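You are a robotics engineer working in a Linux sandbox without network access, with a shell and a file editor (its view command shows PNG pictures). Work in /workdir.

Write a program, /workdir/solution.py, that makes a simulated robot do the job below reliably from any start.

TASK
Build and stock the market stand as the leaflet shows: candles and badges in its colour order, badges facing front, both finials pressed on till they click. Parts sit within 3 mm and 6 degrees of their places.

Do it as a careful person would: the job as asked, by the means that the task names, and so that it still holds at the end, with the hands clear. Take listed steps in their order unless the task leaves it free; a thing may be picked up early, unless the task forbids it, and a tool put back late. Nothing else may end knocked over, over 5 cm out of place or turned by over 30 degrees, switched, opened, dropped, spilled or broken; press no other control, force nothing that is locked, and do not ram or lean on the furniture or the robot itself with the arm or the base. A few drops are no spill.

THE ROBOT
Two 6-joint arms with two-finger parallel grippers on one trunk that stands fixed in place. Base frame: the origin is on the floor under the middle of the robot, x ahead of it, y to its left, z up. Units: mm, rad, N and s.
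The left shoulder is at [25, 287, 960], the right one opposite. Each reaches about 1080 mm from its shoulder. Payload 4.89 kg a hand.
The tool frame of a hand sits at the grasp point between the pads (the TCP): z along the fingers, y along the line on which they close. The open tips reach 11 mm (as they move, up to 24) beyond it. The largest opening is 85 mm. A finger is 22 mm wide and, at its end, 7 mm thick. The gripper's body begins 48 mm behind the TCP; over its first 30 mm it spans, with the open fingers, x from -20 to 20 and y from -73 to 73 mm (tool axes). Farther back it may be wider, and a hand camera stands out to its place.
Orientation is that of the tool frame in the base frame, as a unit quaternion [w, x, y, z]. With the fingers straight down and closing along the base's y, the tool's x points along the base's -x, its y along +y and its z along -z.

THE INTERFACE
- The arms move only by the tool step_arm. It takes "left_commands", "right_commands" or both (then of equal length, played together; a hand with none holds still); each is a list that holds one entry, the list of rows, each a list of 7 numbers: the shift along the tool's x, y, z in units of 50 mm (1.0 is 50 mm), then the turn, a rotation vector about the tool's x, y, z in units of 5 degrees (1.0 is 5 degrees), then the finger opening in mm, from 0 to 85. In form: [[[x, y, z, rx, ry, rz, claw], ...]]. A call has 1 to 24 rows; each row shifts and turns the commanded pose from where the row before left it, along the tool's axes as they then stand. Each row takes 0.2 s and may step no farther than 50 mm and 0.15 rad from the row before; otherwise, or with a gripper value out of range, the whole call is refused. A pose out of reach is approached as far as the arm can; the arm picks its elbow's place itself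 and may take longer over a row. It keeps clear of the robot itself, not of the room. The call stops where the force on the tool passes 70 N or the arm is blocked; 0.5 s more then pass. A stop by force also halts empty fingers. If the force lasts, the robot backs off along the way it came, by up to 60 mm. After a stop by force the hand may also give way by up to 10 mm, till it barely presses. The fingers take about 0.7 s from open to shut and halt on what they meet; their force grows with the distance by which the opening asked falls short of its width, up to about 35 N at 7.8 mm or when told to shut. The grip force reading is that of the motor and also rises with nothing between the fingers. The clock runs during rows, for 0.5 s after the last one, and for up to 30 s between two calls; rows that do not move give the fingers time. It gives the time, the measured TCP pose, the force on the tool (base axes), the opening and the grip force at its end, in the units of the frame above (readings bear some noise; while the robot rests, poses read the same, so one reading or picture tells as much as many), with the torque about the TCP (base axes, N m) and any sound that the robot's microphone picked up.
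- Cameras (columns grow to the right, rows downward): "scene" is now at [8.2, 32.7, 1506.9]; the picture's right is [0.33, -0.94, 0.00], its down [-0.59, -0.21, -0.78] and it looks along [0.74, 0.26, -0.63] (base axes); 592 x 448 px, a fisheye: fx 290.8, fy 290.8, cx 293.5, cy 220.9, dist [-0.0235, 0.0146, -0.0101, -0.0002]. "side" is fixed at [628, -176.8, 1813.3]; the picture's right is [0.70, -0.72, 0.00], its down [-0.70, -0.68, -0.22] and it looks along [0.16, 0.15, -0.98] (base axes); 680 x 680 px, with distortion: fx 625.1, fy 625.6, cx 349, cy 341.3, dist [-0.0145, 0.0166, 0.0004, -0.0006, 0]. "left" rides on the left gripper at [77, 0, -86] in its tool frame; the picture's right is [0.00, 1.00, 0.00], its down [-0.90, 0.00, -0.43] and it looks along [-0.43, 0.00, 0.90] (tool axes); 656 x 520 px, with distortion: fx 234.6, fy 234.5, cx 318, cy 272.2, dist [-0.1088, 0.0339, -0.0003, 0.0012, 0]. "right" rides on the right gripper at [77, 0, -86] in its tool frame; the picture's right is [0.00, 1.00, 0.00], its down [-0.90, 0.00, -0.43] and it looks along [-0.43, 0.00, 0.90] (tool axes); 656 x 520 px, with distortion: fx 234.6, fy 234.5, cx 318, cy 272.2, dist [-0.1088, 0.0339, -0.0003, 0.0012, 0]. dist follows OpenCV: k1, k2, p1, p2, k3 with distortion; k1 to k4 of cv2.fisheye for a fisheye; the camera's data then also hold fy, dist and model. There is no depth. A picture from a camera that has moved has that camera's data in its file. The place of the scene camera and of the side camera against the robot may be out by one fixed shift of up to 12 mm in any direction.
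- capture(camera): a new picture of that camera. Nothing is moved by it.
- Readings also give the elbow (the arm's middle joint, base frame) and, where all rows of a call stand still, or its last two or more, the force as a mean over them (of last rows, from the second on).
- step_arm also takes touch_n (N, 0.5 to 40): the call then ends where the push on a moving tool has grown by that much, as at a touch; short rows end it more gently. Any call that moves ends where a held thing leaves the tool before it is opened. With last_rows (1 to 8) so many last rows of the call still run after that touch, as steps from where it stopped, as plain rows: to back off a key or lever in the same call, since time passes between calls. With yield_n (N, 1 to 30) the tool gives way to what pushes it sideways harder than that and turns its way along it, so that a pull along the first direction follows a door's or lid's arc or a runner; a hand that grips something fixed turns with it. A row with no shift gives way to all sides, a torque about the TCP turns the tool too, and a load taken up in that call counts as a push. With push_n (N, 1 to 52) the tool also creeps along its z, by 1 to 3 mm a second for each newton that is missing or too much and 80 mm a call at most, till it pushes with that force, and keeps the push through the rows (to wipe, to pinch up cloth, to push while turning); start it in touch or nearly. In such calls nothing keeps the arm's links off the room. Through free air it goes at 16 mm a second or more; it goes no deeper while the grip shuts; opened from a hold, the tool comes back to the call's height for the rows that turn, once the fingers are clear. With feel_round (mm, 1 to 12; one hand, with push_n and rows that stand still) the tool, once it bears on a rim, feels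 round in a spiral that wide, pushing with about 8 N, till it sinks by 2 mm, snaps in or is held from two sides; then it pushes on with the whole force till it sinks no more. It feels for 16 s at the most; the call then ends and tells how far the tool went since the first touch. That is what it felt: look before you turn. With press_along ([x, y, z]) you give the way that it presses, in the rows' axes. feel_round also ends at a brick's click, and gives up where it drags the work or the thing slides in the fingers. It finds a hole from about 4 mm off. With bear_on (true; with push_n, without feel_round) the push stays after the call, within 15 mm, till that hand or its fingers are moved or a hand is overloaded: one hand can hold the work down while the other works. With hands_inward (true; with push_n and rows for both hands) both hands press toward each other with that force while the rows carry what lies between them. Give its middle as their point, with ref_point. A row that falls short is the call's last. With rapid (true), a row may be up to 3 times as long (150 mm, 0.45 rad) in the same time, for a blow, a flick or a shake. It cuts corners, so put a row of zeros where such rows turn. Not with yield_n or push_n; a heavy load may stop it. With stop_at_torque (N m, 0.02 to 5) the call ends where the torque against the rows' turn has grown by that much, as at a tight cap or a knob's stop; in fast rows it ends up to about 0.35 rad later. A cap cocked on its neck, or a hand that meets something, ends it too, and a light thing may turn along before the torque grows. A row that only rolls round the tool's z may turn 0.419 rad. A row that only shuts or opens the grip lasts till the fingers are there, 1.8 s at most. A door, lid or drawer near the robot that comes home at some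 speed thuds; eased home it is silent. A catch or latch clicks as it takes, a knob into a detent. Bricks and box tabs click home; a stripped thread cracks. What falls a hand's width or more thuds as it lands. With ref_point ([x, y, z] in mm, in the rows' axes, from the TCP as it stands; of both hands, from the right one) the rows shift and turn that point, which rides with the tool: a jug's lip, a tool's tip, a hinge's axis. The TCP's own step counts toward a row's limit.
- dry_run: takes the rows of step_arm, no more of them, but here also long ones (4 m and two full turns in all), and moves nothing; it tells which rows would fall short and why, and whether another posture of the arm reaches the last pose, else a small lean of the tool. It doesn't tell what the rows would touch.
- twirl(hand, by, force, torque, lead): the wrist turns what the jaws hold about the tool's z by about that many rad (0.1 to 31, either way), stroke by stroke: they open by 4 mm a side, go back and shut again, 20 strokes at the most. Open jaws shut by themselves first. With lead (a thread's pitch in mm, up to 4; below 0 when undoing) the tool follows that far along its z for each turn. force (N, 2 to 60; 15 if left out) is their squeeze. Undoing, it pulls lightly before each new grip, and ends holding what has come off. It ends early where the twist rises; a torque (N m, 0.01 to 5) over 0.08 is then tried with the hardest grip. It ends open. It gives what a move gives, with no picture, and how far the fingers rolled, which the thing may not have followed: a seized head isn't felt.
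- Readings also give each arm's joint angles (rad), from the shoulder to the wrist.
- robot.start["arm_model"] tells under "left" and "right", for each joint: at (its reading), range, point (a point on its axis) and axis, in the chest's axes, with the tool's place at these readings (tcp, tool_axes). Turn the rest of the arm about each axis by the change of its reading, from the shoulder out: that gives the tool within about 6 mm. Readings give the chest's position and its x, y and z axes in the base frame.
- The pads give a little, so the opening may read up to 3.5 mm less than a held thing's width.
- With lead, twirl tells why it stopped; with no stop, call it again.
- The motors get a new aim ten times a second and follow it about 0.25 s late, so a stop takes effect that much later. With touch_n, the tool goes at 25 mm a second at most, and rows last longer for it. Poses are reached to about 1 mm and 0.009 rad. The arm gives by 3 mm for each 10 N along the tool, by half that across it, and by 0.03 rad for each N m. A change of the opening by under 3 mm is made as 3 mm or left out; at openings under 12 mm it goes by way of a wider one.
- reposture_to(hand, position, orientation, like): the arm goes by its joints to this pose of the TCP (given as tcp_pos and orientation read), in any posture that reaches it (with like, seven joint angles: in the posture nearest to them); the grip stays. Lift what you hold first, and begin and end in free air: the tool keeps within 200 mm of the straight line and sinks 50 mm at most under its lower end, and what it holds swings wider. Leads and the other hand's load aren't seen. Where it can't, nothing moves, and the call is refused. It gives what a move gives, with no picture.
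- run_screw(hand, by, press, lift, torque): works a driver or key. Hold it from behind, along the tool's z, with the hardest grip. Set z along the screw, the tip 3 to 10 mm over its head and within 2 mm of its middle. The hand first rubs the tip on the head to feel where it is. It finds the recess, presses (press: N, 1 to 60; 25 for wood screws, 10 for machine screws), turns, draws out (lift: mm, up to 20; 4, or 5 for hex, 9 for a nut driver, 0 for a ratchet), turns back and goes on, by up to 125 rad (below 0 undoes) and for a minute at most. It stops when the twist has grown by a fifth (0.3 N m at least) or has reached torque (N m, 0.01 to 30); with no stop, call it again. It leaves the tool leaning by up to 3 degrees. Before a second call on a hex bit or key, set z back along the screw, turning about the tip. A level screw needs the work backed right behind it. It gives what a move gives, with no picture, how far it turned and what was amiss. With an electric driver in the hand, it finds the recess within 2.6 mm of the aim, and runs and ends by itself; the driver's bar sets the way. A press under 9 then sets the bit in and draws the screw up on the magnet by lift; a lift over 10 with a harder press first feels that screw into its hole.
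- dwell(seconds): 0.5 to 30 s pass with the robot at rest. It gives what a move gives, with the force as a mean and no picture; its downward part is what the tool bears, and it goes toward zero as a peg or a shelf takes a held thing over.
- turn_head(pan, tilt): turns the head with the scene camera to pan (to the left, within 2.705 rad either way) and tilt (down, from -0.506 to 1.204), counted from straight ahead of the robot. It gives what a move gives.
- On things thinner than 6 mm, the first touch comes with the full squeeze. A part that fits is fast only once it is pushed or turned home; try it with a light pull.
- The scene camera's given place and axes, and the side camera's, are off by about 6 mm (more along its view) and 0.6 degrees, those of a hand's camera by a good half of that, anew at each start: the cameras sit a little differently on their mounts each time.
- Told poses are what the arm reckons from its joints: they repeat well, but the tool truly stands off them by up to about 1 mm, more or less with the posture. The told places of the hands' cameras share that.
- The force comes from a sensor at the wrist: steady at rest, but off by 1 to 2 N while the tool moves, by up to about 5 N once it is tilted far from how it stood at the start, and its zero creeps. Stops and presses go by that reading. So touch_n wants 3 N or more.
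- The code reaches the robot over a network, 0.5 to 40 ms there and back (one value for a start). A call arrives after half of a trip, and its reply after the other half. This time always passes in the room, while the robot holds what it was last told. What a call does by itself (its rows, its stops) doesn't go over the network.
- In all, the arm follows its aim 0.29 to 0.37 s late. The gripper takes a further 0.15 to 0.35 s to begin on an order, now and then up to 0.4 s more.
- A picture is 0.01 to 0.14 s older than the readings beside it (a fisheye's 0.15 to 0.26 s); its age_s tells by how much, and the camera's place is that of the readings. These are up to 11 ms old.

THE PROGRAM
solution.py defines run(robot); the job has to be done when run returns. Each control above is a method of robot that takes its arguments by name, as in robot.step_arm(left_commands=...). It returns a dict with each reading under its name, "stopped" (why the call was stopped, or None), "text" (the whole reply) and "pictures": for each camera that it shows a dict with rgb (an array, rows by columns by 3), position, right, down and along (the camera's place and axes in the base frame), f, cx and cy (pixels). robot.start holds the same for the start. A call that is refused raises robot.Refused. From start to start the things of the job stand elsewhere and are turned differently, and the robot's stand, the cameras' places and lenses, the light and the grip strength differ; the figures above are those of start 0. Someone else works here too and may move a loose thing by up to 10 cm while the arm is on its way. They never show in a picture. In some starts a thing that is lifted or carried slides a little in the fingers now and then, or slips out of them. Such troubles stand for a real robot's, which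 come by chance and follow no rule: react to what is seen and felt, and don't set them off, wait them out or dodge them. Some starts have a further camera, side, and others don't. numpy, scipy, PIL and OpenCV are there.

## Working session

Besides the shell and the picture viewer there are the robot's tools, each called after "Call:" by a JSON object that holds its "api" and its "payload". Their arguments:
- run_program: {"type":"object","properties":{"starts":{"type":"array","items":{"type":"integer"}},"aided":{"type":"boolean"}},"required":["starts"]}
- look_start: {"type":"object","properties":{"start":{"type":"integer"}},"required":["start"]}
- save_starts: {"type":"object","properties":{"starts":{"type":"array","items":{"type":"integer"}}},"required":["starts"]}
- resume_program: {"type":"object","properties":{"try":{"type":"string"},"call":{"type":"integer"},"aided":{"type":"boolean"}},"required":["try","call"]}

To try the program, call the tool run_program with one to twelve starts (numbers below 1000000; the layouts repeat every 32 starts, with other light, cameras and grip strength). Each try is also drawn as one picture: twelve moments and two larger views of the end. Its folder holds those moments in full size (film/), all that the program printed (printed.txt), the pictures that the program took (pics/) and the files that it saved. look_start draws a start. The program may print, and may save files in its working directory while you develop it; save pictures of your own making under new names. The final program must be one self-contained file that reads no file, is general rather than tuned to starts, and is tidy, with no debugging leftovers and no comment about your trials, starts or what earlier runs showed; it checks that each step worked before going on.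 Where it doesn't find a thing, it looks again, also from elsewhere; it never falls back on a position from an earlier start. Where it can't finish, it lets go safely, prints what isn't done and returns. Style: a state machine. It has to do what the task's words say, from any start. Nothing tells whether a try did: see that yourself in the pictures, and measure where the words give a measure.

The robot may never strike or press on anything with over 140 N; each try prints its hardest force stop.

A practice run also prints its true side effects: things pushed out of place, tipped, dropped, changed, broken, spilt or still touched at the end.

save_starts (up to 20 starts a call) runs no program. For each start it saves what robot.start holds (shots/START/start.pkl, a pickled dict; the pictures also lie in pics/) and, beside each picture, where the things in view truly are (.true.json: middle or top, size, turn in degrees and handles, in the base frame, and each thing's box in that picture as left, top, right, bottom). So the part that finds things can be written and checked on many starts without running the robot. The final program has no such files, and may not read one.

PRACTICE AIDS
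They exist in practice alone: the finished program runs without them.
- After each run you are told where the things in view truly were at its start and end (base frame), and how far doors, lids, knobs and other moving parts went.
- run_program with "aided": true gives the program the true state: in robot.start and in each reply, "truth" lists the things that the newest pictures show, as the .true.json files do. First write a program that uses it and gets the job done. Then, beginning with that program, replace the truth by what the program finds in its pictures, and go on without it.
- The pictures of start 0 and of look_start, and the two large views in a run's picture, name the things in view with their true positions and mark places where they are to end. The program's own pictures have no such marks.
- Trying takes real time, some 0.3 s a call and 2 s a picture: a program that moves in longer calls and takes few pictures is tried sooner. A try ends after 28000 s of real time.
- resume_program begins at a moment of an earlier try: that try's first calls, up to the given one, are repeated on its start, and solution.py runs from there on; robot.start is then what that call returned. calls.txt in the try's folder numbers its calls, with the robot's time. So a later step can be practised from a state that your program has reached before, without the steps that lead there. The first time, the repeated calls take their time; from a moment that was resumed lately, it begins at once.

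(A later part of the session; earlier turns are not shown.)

```bash
cd /workdir; cat src/a_geom.py src/b_shapes.py
```

```text
import copy
import itertools

import cv2
import numpy as np
from scipy.ndimage import distance_transform_edt, gaussian_filter1d
from scipy.spatial.transform import Rotation

# ---------------------------------------------------------------------------
# Geometry helpers (mm; poses are 4 x 4 matrices)
# ---------------------------------------------------------------------------

EX, EY, EZ = np.eye(3)


def unit(v):
    v = np.asarray(v, float)
    return v / np.maximum(np.linalg.norm(v, axis=-1, keepdims=True), 1e-9)


def pose(position=(0, 0, 0), axes=None):
    T = np.eye(4)
    T[:3, 3] = position
    if axes is not None:
        T[:3, :3] = axes
    return T


def shift(x=0.0, y=0.0, z=0.0):
    return pose((x, y, z))


def spin(vector):
    """Rotation matrix of a rotation vector in rad."""
    return cv2.Rodrigues(np.asarray(vector, float))[0]


def turn(axis, degrees):
    return pose(axes=spin(np.asarray(axis, float) * np.radians(degrees)))


def rotvec(R):
    return Rotation.from_matrix(R[:3, :3]).as_rotvec()


def inverse(T):
    return pose(-T[:3, :3].T @ T[:3, 3], T[:3, :3].T)


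def carry(T, points):
    return np.asarray(points, float) @ T[:3, :3].T + T[:3, 3]


def nudged(T, twist):
    """T shifted and turned by a small twist given in its own axes."""
    return T @ pose(twist[:3], spin(twist[3:]))


def twist_between(A, B):
    D = inverse(A) @ B
    return np.r_[D[:3, 3], rotvec(D)]


def distance(A, B):
    return float(np.linalg.norm(A[:3, 3] - B[:3, 3]))


def angle(A, B):
    return float(np.degrees(np.linalg.norm(rotvec(A[:3, :3].T @ B[:3, :3]))))


def yaw_of(T):
    return float(np.degrees(np.arctan2(T[1, 0], T[0, 0])))


def lean_of(T):
    return float(np.degrees(np.arccos(np.clip(T[2, 2], -1, 1))))


def at_height(T, z):
    return pose((T[0, 3], T[1, 3], z), T[:3, :3])


# ---------------------------------------------------------------------------
# Shapes
# ---------------------------------------------------------------------------

OUTLINE, RIM, PAINT = 0, 1, 2
CORNERS = np.array(list(itertools.product((-1, 1), repeat=3)))


class Shape:
    """Edges for the camera to match, boxes that hide or block, and marks of colour."""

    def __init__(self):
        self.rows = []          # point, tangent, two faces' normals, ways and widths, kind
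        self.boxes = []         # middle and half size of boxes that enclose it
        self.cores = []         # the same of boxes that it encloses
        self.rounds = []        # radius, bottom and top of turned sections
        self.marks = []         # point, colour, and weight (below 0: not of that colour)

    def box(self, low, high, core=1.0):
        low, high = np.array(low, float), np.array(high, float)
        self.boxes.append(np.r_[(low + high) / 2, np.abs(high - low) / 2])
        self.cores.append(self.boxes[-1] * (1, 1, 1, core, core, 1))
        return self

    def sample(self, point, tangent, face_a, face_b, kind):
        self.rows.append(np.r_[point, tangent, face_a[0], face_a[1], face_a[2],
                               face_b[0], face_b[1], face_b[2], kind])

    def edge(self, a, b, face_a, face_b, kind=OUTLINE, step=4.0):
        """A straight edge; a face is its normal, its way from the edge and its width."""
        a, b = np.array(a, float), np.array(b, float)
        length = np.linalg.norm(b - a)
        margin = min(1.5, length * 0.3) / length
        for s in np.linspace(margin, 1 - margin, max(2, int(length / step))):
            self.sample(a + s * (b - a), unit(b - a), face_a, face_b, kind)
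        return self

    def prism(self, outline, low, high, axes=np.eye(3), kind=OUTLINE, step=4.0):
        """An anticlockwise outline drawn out along the third of the axes; a hole runs clockwise."""
        u, v, w = np.asarray(axes, float)
        corners = [x * u + y * v for x, y in outline]
        for before, a, b in zip(np.roll(corners, 1, 0), corners, np.roll(corners, -1, 0)):
            along, earlier = unit(b - a), unit(a - before)
            out, length = np.cross(along, w), np.linalg.norm(b - a)
            for level, up in ((high, w), (low, -w)):
                self.edge(a + level * w, b + level * w, (up, -out, 10), (out, -up, high - low), kind, step)
            if kind == OUTLINE and np.cross(earlier, along) @ w > 0:
                self.edge(a + low * w, a + high * w, (out, along, length),
                          (np.cross(earlier, w), -earlier, np.linalg.norm(a - before)), kind, min(step, 2.0))
        return self

    def block(self, length, width, height, step=4.0):
        x, y = length / 2, width / 2
        self.prism([(-x, -y), (x, -y), (x, y), (-x, y)], 0, height, step=step)
        return self.box((-x, -y, 0), (x, y, height))

    def slot(self, x, y, length, width, low, high):
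        a, b = length / 2, width / 2
        return self.prism([(x - a, y - b), (x - a, y + b), (x + a, y + b), (x + a, y - b)],
                          low, high, kind=RIM, step=3.0)

    def bore(self, x, y, radius, low, high):
        for out in compass(int(8 + 1.5 * radius)):
            for level, up in ((high, EZ), (low, -EZ)):
                self.sample(radius * out + (x, y, level), np.cross(EZ, out),
                            (up, out, 5), (-out, -up, high - low), RIM)
        return self

    def turned(self, radius, low, high, ends=(-1, 1)):
        self.rounds.append((radius, low, high))
        for out in compass(int(10 + 2 * radius)):
            for end in ends:
                self.sample(radius * out + (0, 0, high if end > 0 else low), np.cross(EZ, out),
                            (end * EZ, -out, 2 * radius), (out, -end * EZ, high - low), OUTLINE)
        return self.box((-radius, -radius, low), (radius, radius, high), core=0.68)

    def mark(self, xs, ys, z, colour, weight, T=np.eye(4)):
        """A grid of marks that share the weight."""
        points = [(x, y, z) for x in xs for y in ys]
        self.marks += [(carry(T, p), colour, weight / len(points)) for p in points]
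        return self

    def mark_top(self, length, width, z, colour, ring=0.5):
        """Marks just inside a top face, and just outside it, where its colour ends."""
        x, y = length / 2, width / 2
        xs, ys = np.linspace(5 - x, x - 5, 11), np.linspace(4 - y, y - 4, 2 + int(width / 45))
        self.mark(xs, ys, z, colour, 1.0)
        return self.mark(xs, (-y - 8, y + 8), z, colour, -ring).mark((-x - 8, x + 8), ys, z, colour, -ring / 2)

    def done(self):
        self.rows, self.boxes, self.cores = np.array(self.rows), np.array(self.boxes), np.array(self.cores)
        self.corners = (self.boxes[:, None, :3] + CORNERS * self.boxes[:, None, 3:]).reshape(-1, 3)
        self.middle = (self.corners.min(0) + self.corners.max(0)) / 2
        return self

    def edges_from(self, eye):
        """The edge samples, with the flanks of turned sections as seen from eye."""
        flanks = Shape()
        reach, towards = np.hypot(*eye[:2]), np.arctan2(eye[1], eye[0])
        front = np.array([np.cos(towards), np.sin(towards), 0])
        for radius, low, high in self.rounds:
            for sign in (-1, 1) if reach > 1.3 * radius else ():
                out = spin(sign * np.arccos(radius / reach) * EZ) @ front
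                flanks.edge(radius * out + low * EZ, radius * out + high * EZ,
                            (front, -out, 2 * radius), (-front, -out, 2 * radius), step=2.5)
        return np.vstack([self.rows, *flanks.rows])


def compass(count):
    return [np.array([np.cos(a), np.sin(a), 0]) for a in np.linspace(0, 2 * np.pi, count, endpoint=False)]


def finger_reach(opening):
    """How far the finger tips stand beyond the TCP."""
    return float(np.sqrt(57.5 ** 2 - (opening / 2 - 5.7) ** 2) - 33.0)


def finger_boxes(opening):
    """Middle and half size, in the tool's axes, of boxes that enclose the fingers."""
    inner, tip = opening / 2, finger_reach(opening)
    shape = Shape()
    for side in (-1, 1):
        shape.box((-11, side * inner, tip - 38), (11, side * (inner + 7.5), tip))
        shape.box((-13.5, side * (inner + 5), tip - 42), (13.5, side * (inner + 14), tip - 5))
        shape.box((-20, side * inner * 0.6, -52), (20, side * (inner + 28), tip - 37))
        shape.box((-14, side * inner, -52), (14, side * min(inner + 44, 73), tip - 52))
    return np.array(shape.boxes)


PALM = np.array(Shape().box((-20, -73, -80), (20, 73, -48)).boxes)
HAND_BODY = np.array(Shape().box((-20, -73, -80), (20, 73, -48)).box((-42, -48, -290), (42, 48, -78))
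                     .box((20, -32, -130), (102, 32, -70)).boxes)


# ---------------------------------------------------------------------------
# The kit. A part's origin is the middle of its foot; the fingers close along its y.
# ---------------------------------------------------------------------------

TABLE_Z = 740.0
RACK_Z = 756.0
TRAY_TOP = 16.0
ROW = np.array([-1.5, -0.5, 0.5, 1.5])
SHEET = turn(EX, 60.0)          # the leaflet's face from the middle of its foot: x right, y up the page


def base_shape():
    shape = Shape().block(300, 140, 20).mark_top(300, 140, 20, "wood")
    for x in (-1, 1):
        shape.slot(125 * x, 0, 9.9, 101, 8, 20)
        shape.edge((110 * x, -62, 20.3), (110 * x, -69, 20.3), (EZ, -x * EX, 7), (EZ, x * EX, 10), PAINT, 2)
    shape.edge((-110, -62, 20.3), (110, -62, 20.3), (EZ, -EY, 7), (EZ, EY, 10), PAINT)
    shape.mark((-125, 125), np.linspace(-40, 40, 5), 20, "dark", 0.5)
    return shape.mark(np.linspace(-100, 100, 9), (-65,), 20, "red", 0.4)


def side_shape():
    outline = [(-50, 0), (50, 0), (50, 12), (60, 12), (60, 84), (43, 84), (43, 100), (17, 100), (17, 84),
               (0, 84), (0, 48), (-17, 48), (-17, 64), (-43, 64), (-43, 48), (-60, 48), (-60, 12), (-50, 12)]
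    shape = Shape().prism(outline, -4.5, 4.5, (EX, EZ, -EY), step=3)
    for x0, x1, z0, z1 in ((-50, 50, 0, 12), (-60, 60, 12, 48), (0, 60, 48, 84),
                           (-43, -17, 48, 64), (17, 43, 84, 100)):
        shape.box((x0, -4.5, z0), (x1, 4.5, z1))
    return shape


def shelf_shape(colour):
    shape = Shape().block(280, 54, 12).mark_top(280, 54, 12, colour)
    for x in (-1, 1):
        shape.slot(125 * x, 0, 10, 27, 0, 12)
        if colour == "teal":
            shape.bore(100 * x, 0, 3.85, 0, 12)
    for i in ROW:
        if colour == "teal":
            shape.slot(44 * i, 0, 37, 2.8, 3, 12)
        else:
            shape.bore(54 * i, 0, 11.7, 0, 12)
    return shape


def sign_shape():
    shape = Shape().block(224, 16, 36).bore(-100, 0, 4.35, 0, 36).bore(100, 0, 4.35, 0, 36)
    return shape.mark_top(224, 16, 36, "white", ring=0.7).mark((-100, 100), (0,), 36, "dark", 0.2)


def tray_shape():
    shape = Shape().block(240, 290, TRAY_TOP, step=6).mark_top(240, 290, TRAY_TOP, "wood")
    for i in ROW:
        shape.slot(58 * i, -120, 37, 2.8, 4, TRAY_TOP).bore(58 * i, -55, 11.7, 4, TRAY_TOP)
    for side_x, post_x in ((35, -90), (90, -30)):
        shape.slot(side_x, 70, 9.9, 101, 4, TRAY_TOP).bore(post_x, 115, 4.2, 5, TRAY_TOP)
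    return shape.mark((35, 90), (30, 70, 110), 50, "brown", 0.4)


def leaflet_shape():
    shape = Shape().prism([(-215, 0), (215, 0), (215, 300), (-215, 300)], -2, 0, SHEET[:3, :3].T, step=8)
    for up in range(0, 300, 30):
        low, high = carry(SHEET, (-215, up, 0)), carry(SHEET, (215, up + 30, 0))
        shape.box(low, (215, 200, high[2]), core=0.0)
    across = np.linspace(45, 150, 6)
    shape.mark(across, (24, 38), 0, "reddish", 1.0, SHEET).mark(across, (52, 70), 0, "greenish", 0.7, SHEET)
    shape.mark((-195, -175, -35, -15, 10, 195), (20, 60), 0, "white", 0.5, SHEET)
    return shape.mark((-125, -105, -85), (32, 52), 0, "white", -0.3, SHEET)


SHAPES = {name: shape.done() for name, shape in {
    "base": base_shape(),
    "tray": tray_shape(),
    "leaflet": leaflet_shape(),
    "side": side_shape(),
    "candle shelf": shelf_shape("pink"),
    "badge shelf": shelf_shape("teal"),
    "sign": sign_shape(),
    "badge": Shape().block(36, 2, 56, step=3).box((-13, -5, 15.5), (13, -1, 41.5), core=0.7),
    "candle": Shape().turned(11, 0, 76, (-1,)).box((-6, -6, 76), (6, 6, 85), core=0.2),
    "post": Shape().turned(3.5, 0, 11, (-1,)).turned(7, 11, 81).turned(4, 81, 118, (1,)).turned(2.6, 118, 127, (1,)),
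    "finial": Shape().turned(10, 3, 13).turned(4, 19.4, 19.5, (1,)).box((-7, -7, 0), (7, 7, 19), core=0.3)
                     .mark((-4, 4), (-4, 4), 12, "red", 1.0).mark((-16, 16), (-16, 16), 8, "red", -1.0),
}.items()}


# How far a pose may be off: mm along and degrees about the thing's own axes.
SETTLED = (2.5, 2.5, 0, 0, 0, 1.2)
ON_TABLE = (8, 8, 0, 0, 0, 4)
LEANING = (8, 8, 0.3, 0.3, 0.05, 4)
ON_RACK = (8, 8, 6, 1, 6, 3)
ANYHOW = (3, 3, 3, 4, 4, 4)
IN_SEAT = (0.4, 0.4, 0.3, 0.4, 0.3, 0.2)
WOBBLY = (0.4, 0.4, 0.4, 2.5, 0.7, 0.8)


class Thing:
    """Something in the room.

    Its pose counts from its parent, from the tool that holds it, or from the base frame. What sits
    in a seat or in the fingers has a home there, from which it strays only by its play.
    """

    def __init__(self, kind, colour, T, play=SETTLED):
        self.kind, self.colour, self.shape = kind, colour, SHAPES[kind]
        self.lay(T, play)

    def __str__(self):
        return f"{self.colour} {self.kind}"

    def world(self, view=None):
        if self.holder:
            return (view.tool if view and view.hand is self.holder else self.holder.tool) @ self.pose
        return self.parent.world() @ self.pose if self.parent else self.pose

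    def solid(self, view=None):
        return self.world(view), self.shape.boxes

    def middle(self):
        return carry(self.world(), self.shape.middle)

    def lineage(self):
        return [self] + (self.parent.lineage() if self.parent else [])

    def lay(self, T, play=ANYHOW):
        """Let it lie by itself at the pose T."""
        self.pose, self.play, self.pivot = T, play, self.shape.middle
        self.parent = self.holder = self.home = None

    def seat(self, T, parent):
        """Let it sit at the pose T, and go with the parent from now on."""
        self.lay(inverse(parent.world()) @ T, WOBBLY if self.kind == "badge" else IN_SEAT)
        self.parent, self.home, self.pivot = parent, self.pose, np.zeros(3)
```

```bash
cd /workdir; cat src/c_fit.py src/d_find.py
```

```text
# ---------------------------------------------------------------------------
# Pictures, and fitting shapes to their edges
# ---------------------------------------------------------------------------

EDGE_NOISE = 0.8                # pixels; generous, as neighbouring samples err together
MOUNT_SPREAD = (4.0, 0.45)      # mm and degrees by which a camera may sit off its told place
POSE_SPREAD = (0.5, 0.1)        # the same for the pose that a picture was taken from

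TABLE_COLOUR = np.array([163.0, 168.0, 161.0])      # what the table top is balanced to

# Colour: hue range in degrees, saturation range, brightness range.
COLOURS = {
    "wood": ((20, 70), (0.09, 0.62), (90, 999)),
    "cream": ((-180, 180), (0.0, 0.45), (110, 999)),
    "white": ((-180, 180), (0.0, 0.135), (196, 999)),
    "grey": ((-180, 180), (0.0, 0.11), (50, 215)),
    "dark": ((-180, 180), (0.0, 1.0), (0, 150)),
    "reddish": ((-45, 12), (0.22, 1.0), (60, 999)),
    "greenish": ((90, 200), (0.14, 1.0), (30, 999)),
    "brown": ((5, 34), (0.25, 0.9), (18, 190)),
    "amber": ((16, 40), (0.45, 1.0), (70, 999)),
    "teal": ((162, 198), (0.33, 1.0), (35, 999)),
    "pink": ((-72, -10), (0.06, 0.7), (70, 999)),
    "red": ((-14, 11), (0.45, 1.0), (45, 999)),
    "orange": ((14, 40), (0.55, 1.0), (60, 999)),
    "yellow": ((40, 64), (0.5, 1.0), (70, 999)),
    "green": ((95, 156), (0.3, 1.0), (25, 999)),
    "blue": ((204, 240), (0.4, 1.0), (30, 999)),
    "purple": ((250, 296), (0.3, 1.0), (30, 999)),
}


def hsv_of(rgb):
    hsv = cv2.cvtColor(np.asarray(rgb, np.float32).reshape(-1, 1, 3), cv2.COLOR_RGB2HSV)
    return [channel.reshape(rgb.shape[:-1]) for channel in hsv[:, 0].T]


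def is_colour(rgb, name):
    hue, sat, val = hsv_of(rgb)
    (h0, h1), (s0, s1), (v0, v1) = COLOURS[name]
    return ((hue - h0) % 360 <= h1 - h0) & (sat >= s0) & (sat <= s1) & (val >= v0) & (val <= v1)


def likeness(rgb, name):
    """From 0 to 1: how near colours are to the named one's hue, and how strong."""
    hue, sat, _ = hsv_of(rgb)
    off = (hue - np.mean(COLOURS[name][0]) + 180) % 360 - 180
    return np.exp(-(off / 24) ** 2) * np.clip((sat - 0.05) / 0.3, 0, 1)


def level_grid(xs, ys, cell, z):
    x, y = np.meshgrid(np.arange(*xs, cell), np.arange(*ys, cell), indexing="ij")
    return np.stack([x, y, np.full_like(x, z)], -1)


def camera_pose(picture):
    u, _, vt = np.linalg.svd(np.array([picture["right"], picture["down"], picture["along"]], float).T)
    return pose(picture["position"], u @ vt)


class View:
    """A hand camera's picture with the pose that it was taken from."""

    def __init__(self, hand, picture, opening):
        self.hand, self.opening = hand, opening
        self.rgb = np.asarray(picture["rgb"], np.float32)
        self.told_tool = camera_pose(picture) @ inverse(hand.told_mount)
        self.focal = np.array([picture["f"], picture.get("fy", picture["f"])], float)
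        self.centre = np.array([picture["cx"], picture["cy"]], float)
        self.dist = np.r_[picture.get("dist", []), np.zeros(5)][:5]
        self.wobble = np.zeros(6)
        self.balance()

    def balance(self):
        """Even out exposure and colour cast by the grey of the table top."""
        points = level_grid((620, 1060), (-520, 560), 10.0, TABLE_Z).reshape(-1, 3)
        seen = self.colours(self.pixels(points[self.shows(points)]))
        grey = seen[(seen.min(1) > 0.78 * seen.max(1)) & (seen[:, 1] > seen[:, 0] - 8) & (seen[:, 1] < 225)]
        if len(grey) > 300:
            self.hand.gain = (TABLE_COLOUR / np.median(grey, 0)).astype(np.float32)
        self.rgb = self.rgb * self.hand.gain

    @property
    def eye(self):
        return nudged(self.told_tool @ self.hand.mount, self.wobble)

    @property
    def tool(self):
        return self.eye @ inverse(self.hand.mount)

    def lens(self, local):
        """Pixels of points given in the camera's axes."""
        k1, k2, p1, p2, k3 = self.dist
        depth = np.maximum(local[..., 2], 1.0)
        x, y = local[..., 0] / depth, local[..., 1] / depth
        r2 = np.minimum(x * x + y * y, 3.5)
        radial = 1 + r2 * (k1 + r2 * (k2 + r2 * k3))
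        bent = np.stack([x * radial + 2 * p1 * x * y + p2 * (r2 + 2 * x * x),
                         y * radial + p1 * (r2 + 2 * y * y) + 2 * p2 * x * y], -1)
        return np.clip(bent, -9, 9) * self.focal + self.centre

    def pixels(self, points):
        return self.lens(carry(inverse(self.eye), points))

    def inside(self, uv, margin=6):
        height, width = self.rgb.shape[:2]
        return ((uv[..., 0] > margin) & (uv[..., 0] < width - 1 - margin)
                & (uv[..., 1] > margin) & (uv[..., 1] < height - 1 - margin))

    def shows(self, points):
        """Which points are in the picture and not behind the gripper."""
        gripper = np.vstack([finger_boxes(self.opening), PALM])
        shown = self.inside(self.pixels(points))
        shown[shown] = ~hidden(self.eye[:3, 3], points[shown], [(self.tool, gripper)], 1.0, 2.0)
        return shown

    def moved_to(self, tool):
        """A stand-in for the view that the camera would have with the tool there."""
        view = copy.copy(self)
        view.told_tool, view.wobble = tool, np.zeros(6)
        return view

    def coverage(self, thing):
        """How much of a thing is in sight, and how large."""
        points = carry(thing.world(), thing.shape.rows[::3, :3])
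        return (self.shows(points) / np.linalg.norm(points - self.eye[:3, 3], axis=1) ** 0.5).sum()

    def colours(self, uv):
        flat = uv.reshape(-1, 2).astype(np.float32)
        padded = np.zeros((-(-max(len(flat), 1) // 512) * 512, 2), np.float32)
        padded[:len(flat)] = flat
        out = cv2.remap(self.rgb, padded.reshape(-1, 512, 2), None, cv2.INTER_LINEAR,
                        borderMode=cv2.BORDER_REPLICATE)
        return out.reshape(-1, 3)[:len(flat)].reshape(*uv.shape[:-1], 3)


def hidden(eye, points, solids, grow, slack):
    """Which points are hidden from eye by the solids, each a pose with its boxes."""
    blocked = np.zeros(len(points), bool)
    for T, boxes in solids:
        back = inverse(T)
        start = carry(back, eye)
        ray = carry(back, points) - start
        length = np.linalg.norm(ray, axis=1)
        ray = np.where(np.abs(ray) < 1e-6, 1e-6, ray)[:, None]
        half = np.maximum(boxes[:, 3:] + grow, 0.05)
        a, b = (boxes[:, :3] - half - start) / ray, (boxes[:, :3] + half - start) / ray
        enter, leave = np.minimum(a, b).max(2), np.maximum(a, b).min(2)
        blocked |= ((enter < leave) & (leave > 0) & (enter < (1 - slack / length)[:, None])).any(1)
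    return blocked


def visible_edges(view, thing, others):
    """A thing's edge samples that the view shows: rows, pixels, outward normals, creases and trust."""
    T, eye = thing.world(view), view.eye[:3, 3]
    local_eye = carry(inverse(T), eye)
    rows = thing.shape.edges_from(local_eye)
    sight = unit(local_eye - rows[:, :3])
    shows_a, shows_b = (sight * rows[:, 6:9]).sum(1) > 0.03, (sight * rows[:, 13:16]).sum(1) > 0.03
    keep = np.where(rows[:, 20] == OUTLINE, shows_a | shows_b, shows_a) & view.shows(carry(T, rows[:, :3]))
    rows, shows_a, shows_b = rows[keep], shows_a[keep], shows_b[keep]
    world = carry(T, rows[:, :3])
    uv = view.pixels(world)
    along = view.pixels(carry(T, rows[:, :3] + rows[:, 3:6])) - uv
    normal = unit(along[:, ::-1] * (1, -1))
    width_a, width_b = [((view.pixels(carry(T, rows[:, :3] + rows[:, i:i + 3] * rows[:, i + 3:i + 4])) - uv)
                         * normal).sum(1) for i in (9, 16)]
    normal *= -np.sign(np.where(shows_a, width_a, width_b))[:, None]
    narrow = (shows_a & (np.abs(width_a) < 2.2)) | (shows_b & (np.abs(width_b) < 2.2) & (rows[:, 20] == OUTLINE))
    crease = shows_a & shows_b & (rows[:, 20] == OUTLINE)
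    keep = (np.linalg.norm(along, axis=1) > 0.25) & ~(narrow & crease)
    keep &= ~hidden(eye, world, [(T, thing.shape.cores)], -0.4, 1.2)
    keep &= ~hidden(eye, world, [other.solid(view) for other in others if other is not thing], 0.3, 3.0)
    trust = np.where(narrow, 0.4, 1.0) * np.where(crease, 0.6, 1.0)
    return rows[keep], uv[keep], normal[keep], crease[keep], trust[keep]


class Match:
    """For each of a thing's edge samples in a view, the edges within reach pixels that could be it."""

    def __init__(self, view, thing, others, reach):
        self.view, self.thing = view, thing
        rows, uv, self.normal, self.crease, trust = visible_edges(view, thing, others)
        self.points, kind = rows[:, :3], rows[:, 20]
        if len(rows) == 0:
            return
        across = np.arange(-reach - 3, reach + 3.1, 0.5)
        tangent = self.normal[:, ::-1] * (1, -1)
        grid = (uv[:, None, None] + across[None, :, None, None] * self.normal[:, None, None]
                + np.array([-1.5, -0.5, 0.5, 1.5])[None, None, :, None] * tangent[:, None, None])
        profile = view.colours(grid).mean(2)
        slope = 2 * gaussian_filter1d(profile, 1.3, axis=1, order=1, mode="nearest")
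        strength = np.linalg.norm(slope, axis=2)
        own = is_colour(profile, thing.colour)
        if (kind == PAINT).any():
            own = np.where((kind == PAINT)[:, None], is_colour(profile, "red"), own | is_colour(profile, "red"))
        here, before, after = strength[:, 6:-6], strength[:, 5:-7], strength[:, 7:-5]
        good = (here > before) & (here >= after) & (here > 4.0)
        good &= (kind != RIM)[:, None] | (slope[:, 6:-6].sum(2) < 0)
        # Light thrown up by a shelf tints what is held over it, so its colour counts for less.
        score = good * here * np.where(own[:, 3:-9] | own[:, 1:-11], 1.0, 0.25 if thing.holder else 0.0)
        score = np.where(score > 0.3 * score.max(1, keepdims=True), score, 0.0)
        offset = across[6:-6] + 0.25 * (before - after) / np.minimum(before + after - 2 * here, -1e-6)
        best = np.argsort(-score, 1)[:, :3]
        score = np.take_along_axis(score, best, 1)
        self.found = ((uv * self.normal).sum(1)[:, None]
                      + np.where(score > 0, np.take_along_axis(offset, best, 1), 1e3))
        self.trust = trust[:, None] * np.minimum(score / 15.0, 1.0)

    def errors(self):
        """Pixels from each sample to its nearest candidate, their weights, and the samples in the camera's axes."""
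        local = carry(inverse(self.view.eye) @ self.thing.world(self.view), self.points)
        errors = self.found - (self.view.lens(local) * self.normal).sum(1)[:, None]
        nearest = np.abs(errors).argmin(1)[:, None]
        return np.take_along_axis(errors, nearest, 1)[:, 0], np.take_along_axis(self.trust, nearest, 1)[:, 0], local


def matches_of(views, things, others, reach):
    found = [Match(view, thing, others, reach) for view in views for thing in things]
    return [match for match in found if len(match.points)]


def edge_count(views, things, others):
    """How many of the things' outline samples lie on an edge of the pictures, and how many are in sight."""
    errors = [m.errors()[0][~m.crease] for m in matches_of(views, things, others, 2)]
    errors = np.concatenate(errors) if errors else np.zeros(0)
    return int((np.abs(errors) < 1.2).sum()), len(errors)


def agreement(views, things, others):
    found, in_sight = edge_count(views, things, others)
    return found / max(in_sight, 10)


def presence(views, thing, others):
    """The share of a thing's body, as far as the views show it, that has its colour."""
    boxes = thing.shape.cores
    spots = np.array(list(itertools.product((-0.7, -0.25, 0.25, 0.7), repeat=3)))
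    body = (boxes[:, None, :3] + spots * boxes[:, None, 3:]).reshape(-1, 3)
    shares = np.repeat(boxes[:, 3:].prod(1) / boxes[:, 3:].prod(1).sum(), len(spots)) / len(spots)
    coloured = in_sight = 0.0
    for view in views:
        points = carry(thing.world(view), body)
        solids = [other.solid(view) for other in others if other is not thing]
        seen = view.shows(points) & ~hidden(view.eye[:3, 3], points, solids, 0.0, 1.0)
        in_sight += shares[seen].sum()
        coloured += shares[seen & is_colour(view.colours(view.pixels(points)), thing.colour)].sum()
    return coloured / max(in_sight, 0.1)


def fit(views, free, others, reaches=(6, 3, 2), calibrate=False):
    """Move things until their edges lie on those of the pictures.

    free maps each thing to the spread that its pose may have: mm along and degrees about its
    own axes. With calibrate the cameras' mounts move too.
    """
    hands = list(dict.fromkeys(view.hand for view in views)) if calibrate else []
    owners = {**free, **dict.fromkeys(views, POSE_SPREAD), **dict.fromkeys(hands, MOUNT_SPREAD)}
    column = {owner: slice(6 * i, 6 * i + 6) for i, owner in enumerate(owners)}
    spread = np.array([np.repeat(values, 6 // len(values)) for values in owners.values()], float)
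    stiffness = 1 / np.maximum(np.c_[spread[:, :3], np.radians(spread[:, 3:])].ravel(), 1e-6) ** 2
    start = {thing: (thing.pose if thing.home is None else thing.home) @ pose(thing.pivot) for thing in free}

    for reach in reaches:
        matches = matches_of(views, free, others, reach)
        for cutoff in np.geomspace(reach + 1.0, max(1.2, reach / 3), 4):
            drift = np.concatenate([twist_between(start[t], t.pose @ pose(t.pivot)) for t in free]
                                   + [v.wobble for v in views] + [twist_between(h.told_mount, h.mount) for h in hands])
            H, g = np.diag(stiffness), -stiffness * drift
            for match in matches:
                view = match.view
                error, weight, local = match.errors()
                weight = weight * np.maximum(1 - (error / cutoff) ** 2, 0) ** 2 / EDGE_NOISE ** 2
                uv = view.lens(local)
                slope = np.stack([((view.lens(local + 0.05 * e) - uv) * match.normal).sum(1) / 0.05
                                  for e in np.eye(3)], 1)
                blocks = {}
                for thing in match.thing.lineage():
                    if thing in free:
                        frame = inverse(view.eye) @ thing.world(view) @ pose(thing.pivot)
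                        own = slope @ frame[:3, :3]
                        blocks[thing] = np.c_[own, np.cross(carry(inverse(frame), local), own)]
                if match.thing.holder is not view.hand:
                    for owner in (view, view.hand) if calibrate else (view,):
                        blocks[owner] = -np.c_[slope, np.cross(local, slope)]
                J, used = np.hstack(list(blocks.values())), np.r_[tuple(column[owner] for owner in blocks)]
                H[np.ix_(used, used)] += J.T @ (J * weight[:, None])
                g[used] += J.T @ (weight * np.clip(error, -50, 50))
            step = np.linalg.solve(H, g)
            for thing in free:
                thing.pose = nudged(thing.pose @ pose(thing.pivot), step[column[thing]]) @ pose(-thing.pivot)
            for view in views:
                view.wobble = view.wobble + step[column[view]]
            for hand in hands:
                hand.mount = nudged(hand.mount, step[column[hand]])


def merit(views, things, others):
    found, in_sight = edge_count(views, things, others)
    return found - 0.5 * (in_sight - found)


def refit(views, lead, starts, spread, others, reaches):
    """Fit a thing, with what it carries, from other starting poses; it takes the best if that is clearly better."""
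    group = [thing for thing in others if lead in thing.lineage()]
    free = {**{thing: thing.play for thing in group}, lead: spread}

    def state():
        return [thing.pose for thing in group], [view.wobble for view in views], lead.home

    def restore(poses, wobbles, home):
        lead.home = home
        for thing, T in zip(group, poses):
            thing.pose = T
        for view, wobble in zip(views, wobbles):
            view.wobble = wobble

    first = best = state()
    most = merit(views, group, others)
    most += 4 + 0.1 * abs(most)
    for start in starts:
        restore(first[0], [np.zeros(6)] * len(views), None)
        lead.pose = start
        fit(views, free, others, reaches)
        lead.home = None if first[2] is None else lead.pose
        score = merit(views, group, others)
        if score > most:
            best, most = state(), score
    restore(*best)
    return best is not first


# ---------------------------------------------------------------------------
# Finding things on the table
# ---------------------------------------------------------------------------

WORK_AREA = ((520.0, 1280.0), (-640.0, 700.0))
CELL = 4.0
FULL_TURN, HALF_TURN = np.arange(-180, 180, 3.0), np.arange(-90, 90, 2.0)


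class ColourMap:
    """What some views say about the colours on level planes over the table: 1 yes, -1 no, 0 not seen."""

    def __init__(self, views, known=(), area=WORK_AREA):
        self.views, self.area = views, area
        self.solids = {view: [thing.solid(view) for thing in known] for view in views}
        self.levels, self.layers = {}, {}

    def level(self, z):
        if z not in self.levels:
            points = level_grid(*self.area, CELL, z)
            flat, self.levels[z] = points.reshape(-1, 3), []
            for view in self.views:
                seen = view.shows(flat)
                seen[seen] = ~hidden(view.eye[:3, 3], flat[seen], self.solids[view], 2.0, 6.0)
                self.levels[z].append((seen.reshape(points.shape[:2]), view.colours(view.pixels(points))))
        return self.levels[z]

    def layer(self, z, colour):
        z = TABLE_Z + 6.0 * round((z - TABLE_Z) / 6.0)
        if (z, colour) not in self.layers:
            votes = sum(seen * (2.0 * is_colour(rgb, colour) - 1) for seen, rgb in self.level(z))
            count = sum(seen.astype(float) for seen, _ in self.level(z))
            self.layers[z, colour] = np.pad((votes / np.maximum(count, 1)).astype(np.float32), 60)
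        return self.layers[z, colour]

    def places(self, marks, stance, yaws, count):
        """The best level places for a thing with these marks that stands like stance: score and pose."""
        points = carry(stance, [point for point, _, _ in marks])
        layers = [self.layer(point[2], colour) for point, (_, colour, _) in zip(points, marks)]
        weights = np.array([weight for _, _, weight in marks], np.float32)
        rows, columns = np.array(layers[0].shape) - 120
        scores = np.zeros((len(yaws), rows, columns), np.float32)
        for score, yaw in zip(scores, yaws):
            cells = np.round(carry(turn(EZ, yaw), points)[:, :2] / CELL).astype(int) + 60
            for (i, j), layer, weight in zip(cells, layers, weights / np.abs(weights).sum()):
                score += weight * layer[i:i + rows, j:j + columns]
        found = []
        for _ in range(count):
            k, i, j = np.unravel_index(scores.argmax(), scores.shape)
            place = shift(self.area[0][0] + i * CELL, self.area[1][0] + j * CELL) @ turn(EZ, yaws[k]) @ stance
            found.append((float(scores[k, i, j]), place))
            alike = np.abs((np.asarray(yaws) - yaws[k] + 180) % 360 - 180) < 20
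            scores[alike, max(i - 4, 0):i + 5, max(j - 4, 0):j + 5] = -9
        return found

    def room_around(self, thing):
        """A function that tells how far points lie inside the free table top, were the thing not there."""
        points = level_grid(*self.area, CELL, TABLE_Z)
        own = (np.abs(carry(inverse(thing.world()), points)[..., :2]) < thing.shape.boxes[0, 3:5] + 6).all(-1)
        free = cv2.medianBlur(np.uint8(own | (self.layer(TABLE_Z, "grey")[60:-60, 60:-60] > 0)), 3)
        room = CELL * (distance_transform_edt(free) - distance_transform_edt(1 - free))

        def room_at(spots):
            cells = np.round((spots[..., :2] - points[0, 0, :2]) / CELL).astype(int)
            return room[tuple(np.moveaxis(np.clip(cells, 0, np.array(room.shape) - 1), -1, 0))]
        return room_at


def best_order(table, colours):
    """The likeliest order of the colours and its lead over the next, from a table [guess, place, colour]."""
    scores = {order: np.sqrt(table[:, range(len(order)), order]).mean(1).max()
              for order in itertools.permutations(range(len(colours)))}
    first, second = sorted(scores, key=scores.get, reverse=True)[:2]
    return [colours[i] for i in first], scores[first] - scores[second]


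def read_row(view, leaflet, spots, colours):
    """The order in which the leaflet shows the colours at its spots, and how sure that is."""
    guesses, patch = level_grid((-7, 7.1), (-5, 5.1), 1.0, 0.0), level_grid((-2, 2.1), (-2, 2.1), 2.0, 0.0)
    points = guesses.reshape(-1, 1, 1, 3) + np.array(spots)[:, None] + patch.reshape(-1, 3)
    points = carry(leaflet.world() @ SHEET, points)
    around = carry(leaflet.world() @ SHEET, level_grid((-45, 5), (15, 85), 5.0, 0.0).reshape(-1, 3))
    rgb = view.colours(view.pixels(points)) / np.median(view.colours(view.pixels(around)), 0)
    return best_order(np.stack([(likeness(rgb, name) * view.shows(points)).mean(2) for name in colours], 2), colours)


def around(point, reach):
    return (point[0] - reach, point[0] + reach), (point[1] - reach, point[1] + reach)


def track(views, root, things):
    """Bring a thing and what it carries up to date; the share of their edges that the views bear out."""
    group = [thing for thing in things if root in thing.lineage()]
    fit(views, {thing: thing.play for thing in group}, things, (5, 3, 2))
    if agreement(views, group, things) < 0.75:
        refit(views, root, [root.pose], 3 * np.array(root.play), things, (16, 10, 6, 3, 2))
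    return agreement(views, group, things)


def track_load(view, part, things):
    """Bring the pose of a part in the fingers up to date, also where it has slid there."""
    fit([view], {part: part.play}, things, (5, 3, 2))
    if agreement([view], [part], things) < 0.8:
        down = unit(-view.tool[2, :3] * (1, 0, 1))
        starts = [pose(PAD_MIDDLE + slid * down) @ turn(EY, swung) @ pose(-PAD_MIDDLE) @ part.home
                  for slid in (0, -5, 5, -10, 10) for swung in (0, -7, 7, -15, 15)]
        refit([view], part, starts, 2 * part.play, things, (8, 4, 2))


def seek_moved(views, root, things):
    """Fit the base or the tray, with what it carries, from the likeliest places near where it was."""
    group = [thing for thing in things if root in thing.lineage()]
    marks = [(carry(inverse(root.pose) @ thing.world(), point), colour, weight)
             for thing in group for point, colour, weight in thing.shape.marks]
    others = [thing for thing in things if thing not in group]
    colours = ColourMap(views, others, around(root.pose[:2, 3], 330))
    found = colours.places(marks, shift(z=TABLE_Z), yaw_of(root.pose) + np.arange(-60, 61, 2.0), 5)
    refit(views, root, [T for _, T in found], ON_TABLE, things, (12, 8, 4, 2))
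```

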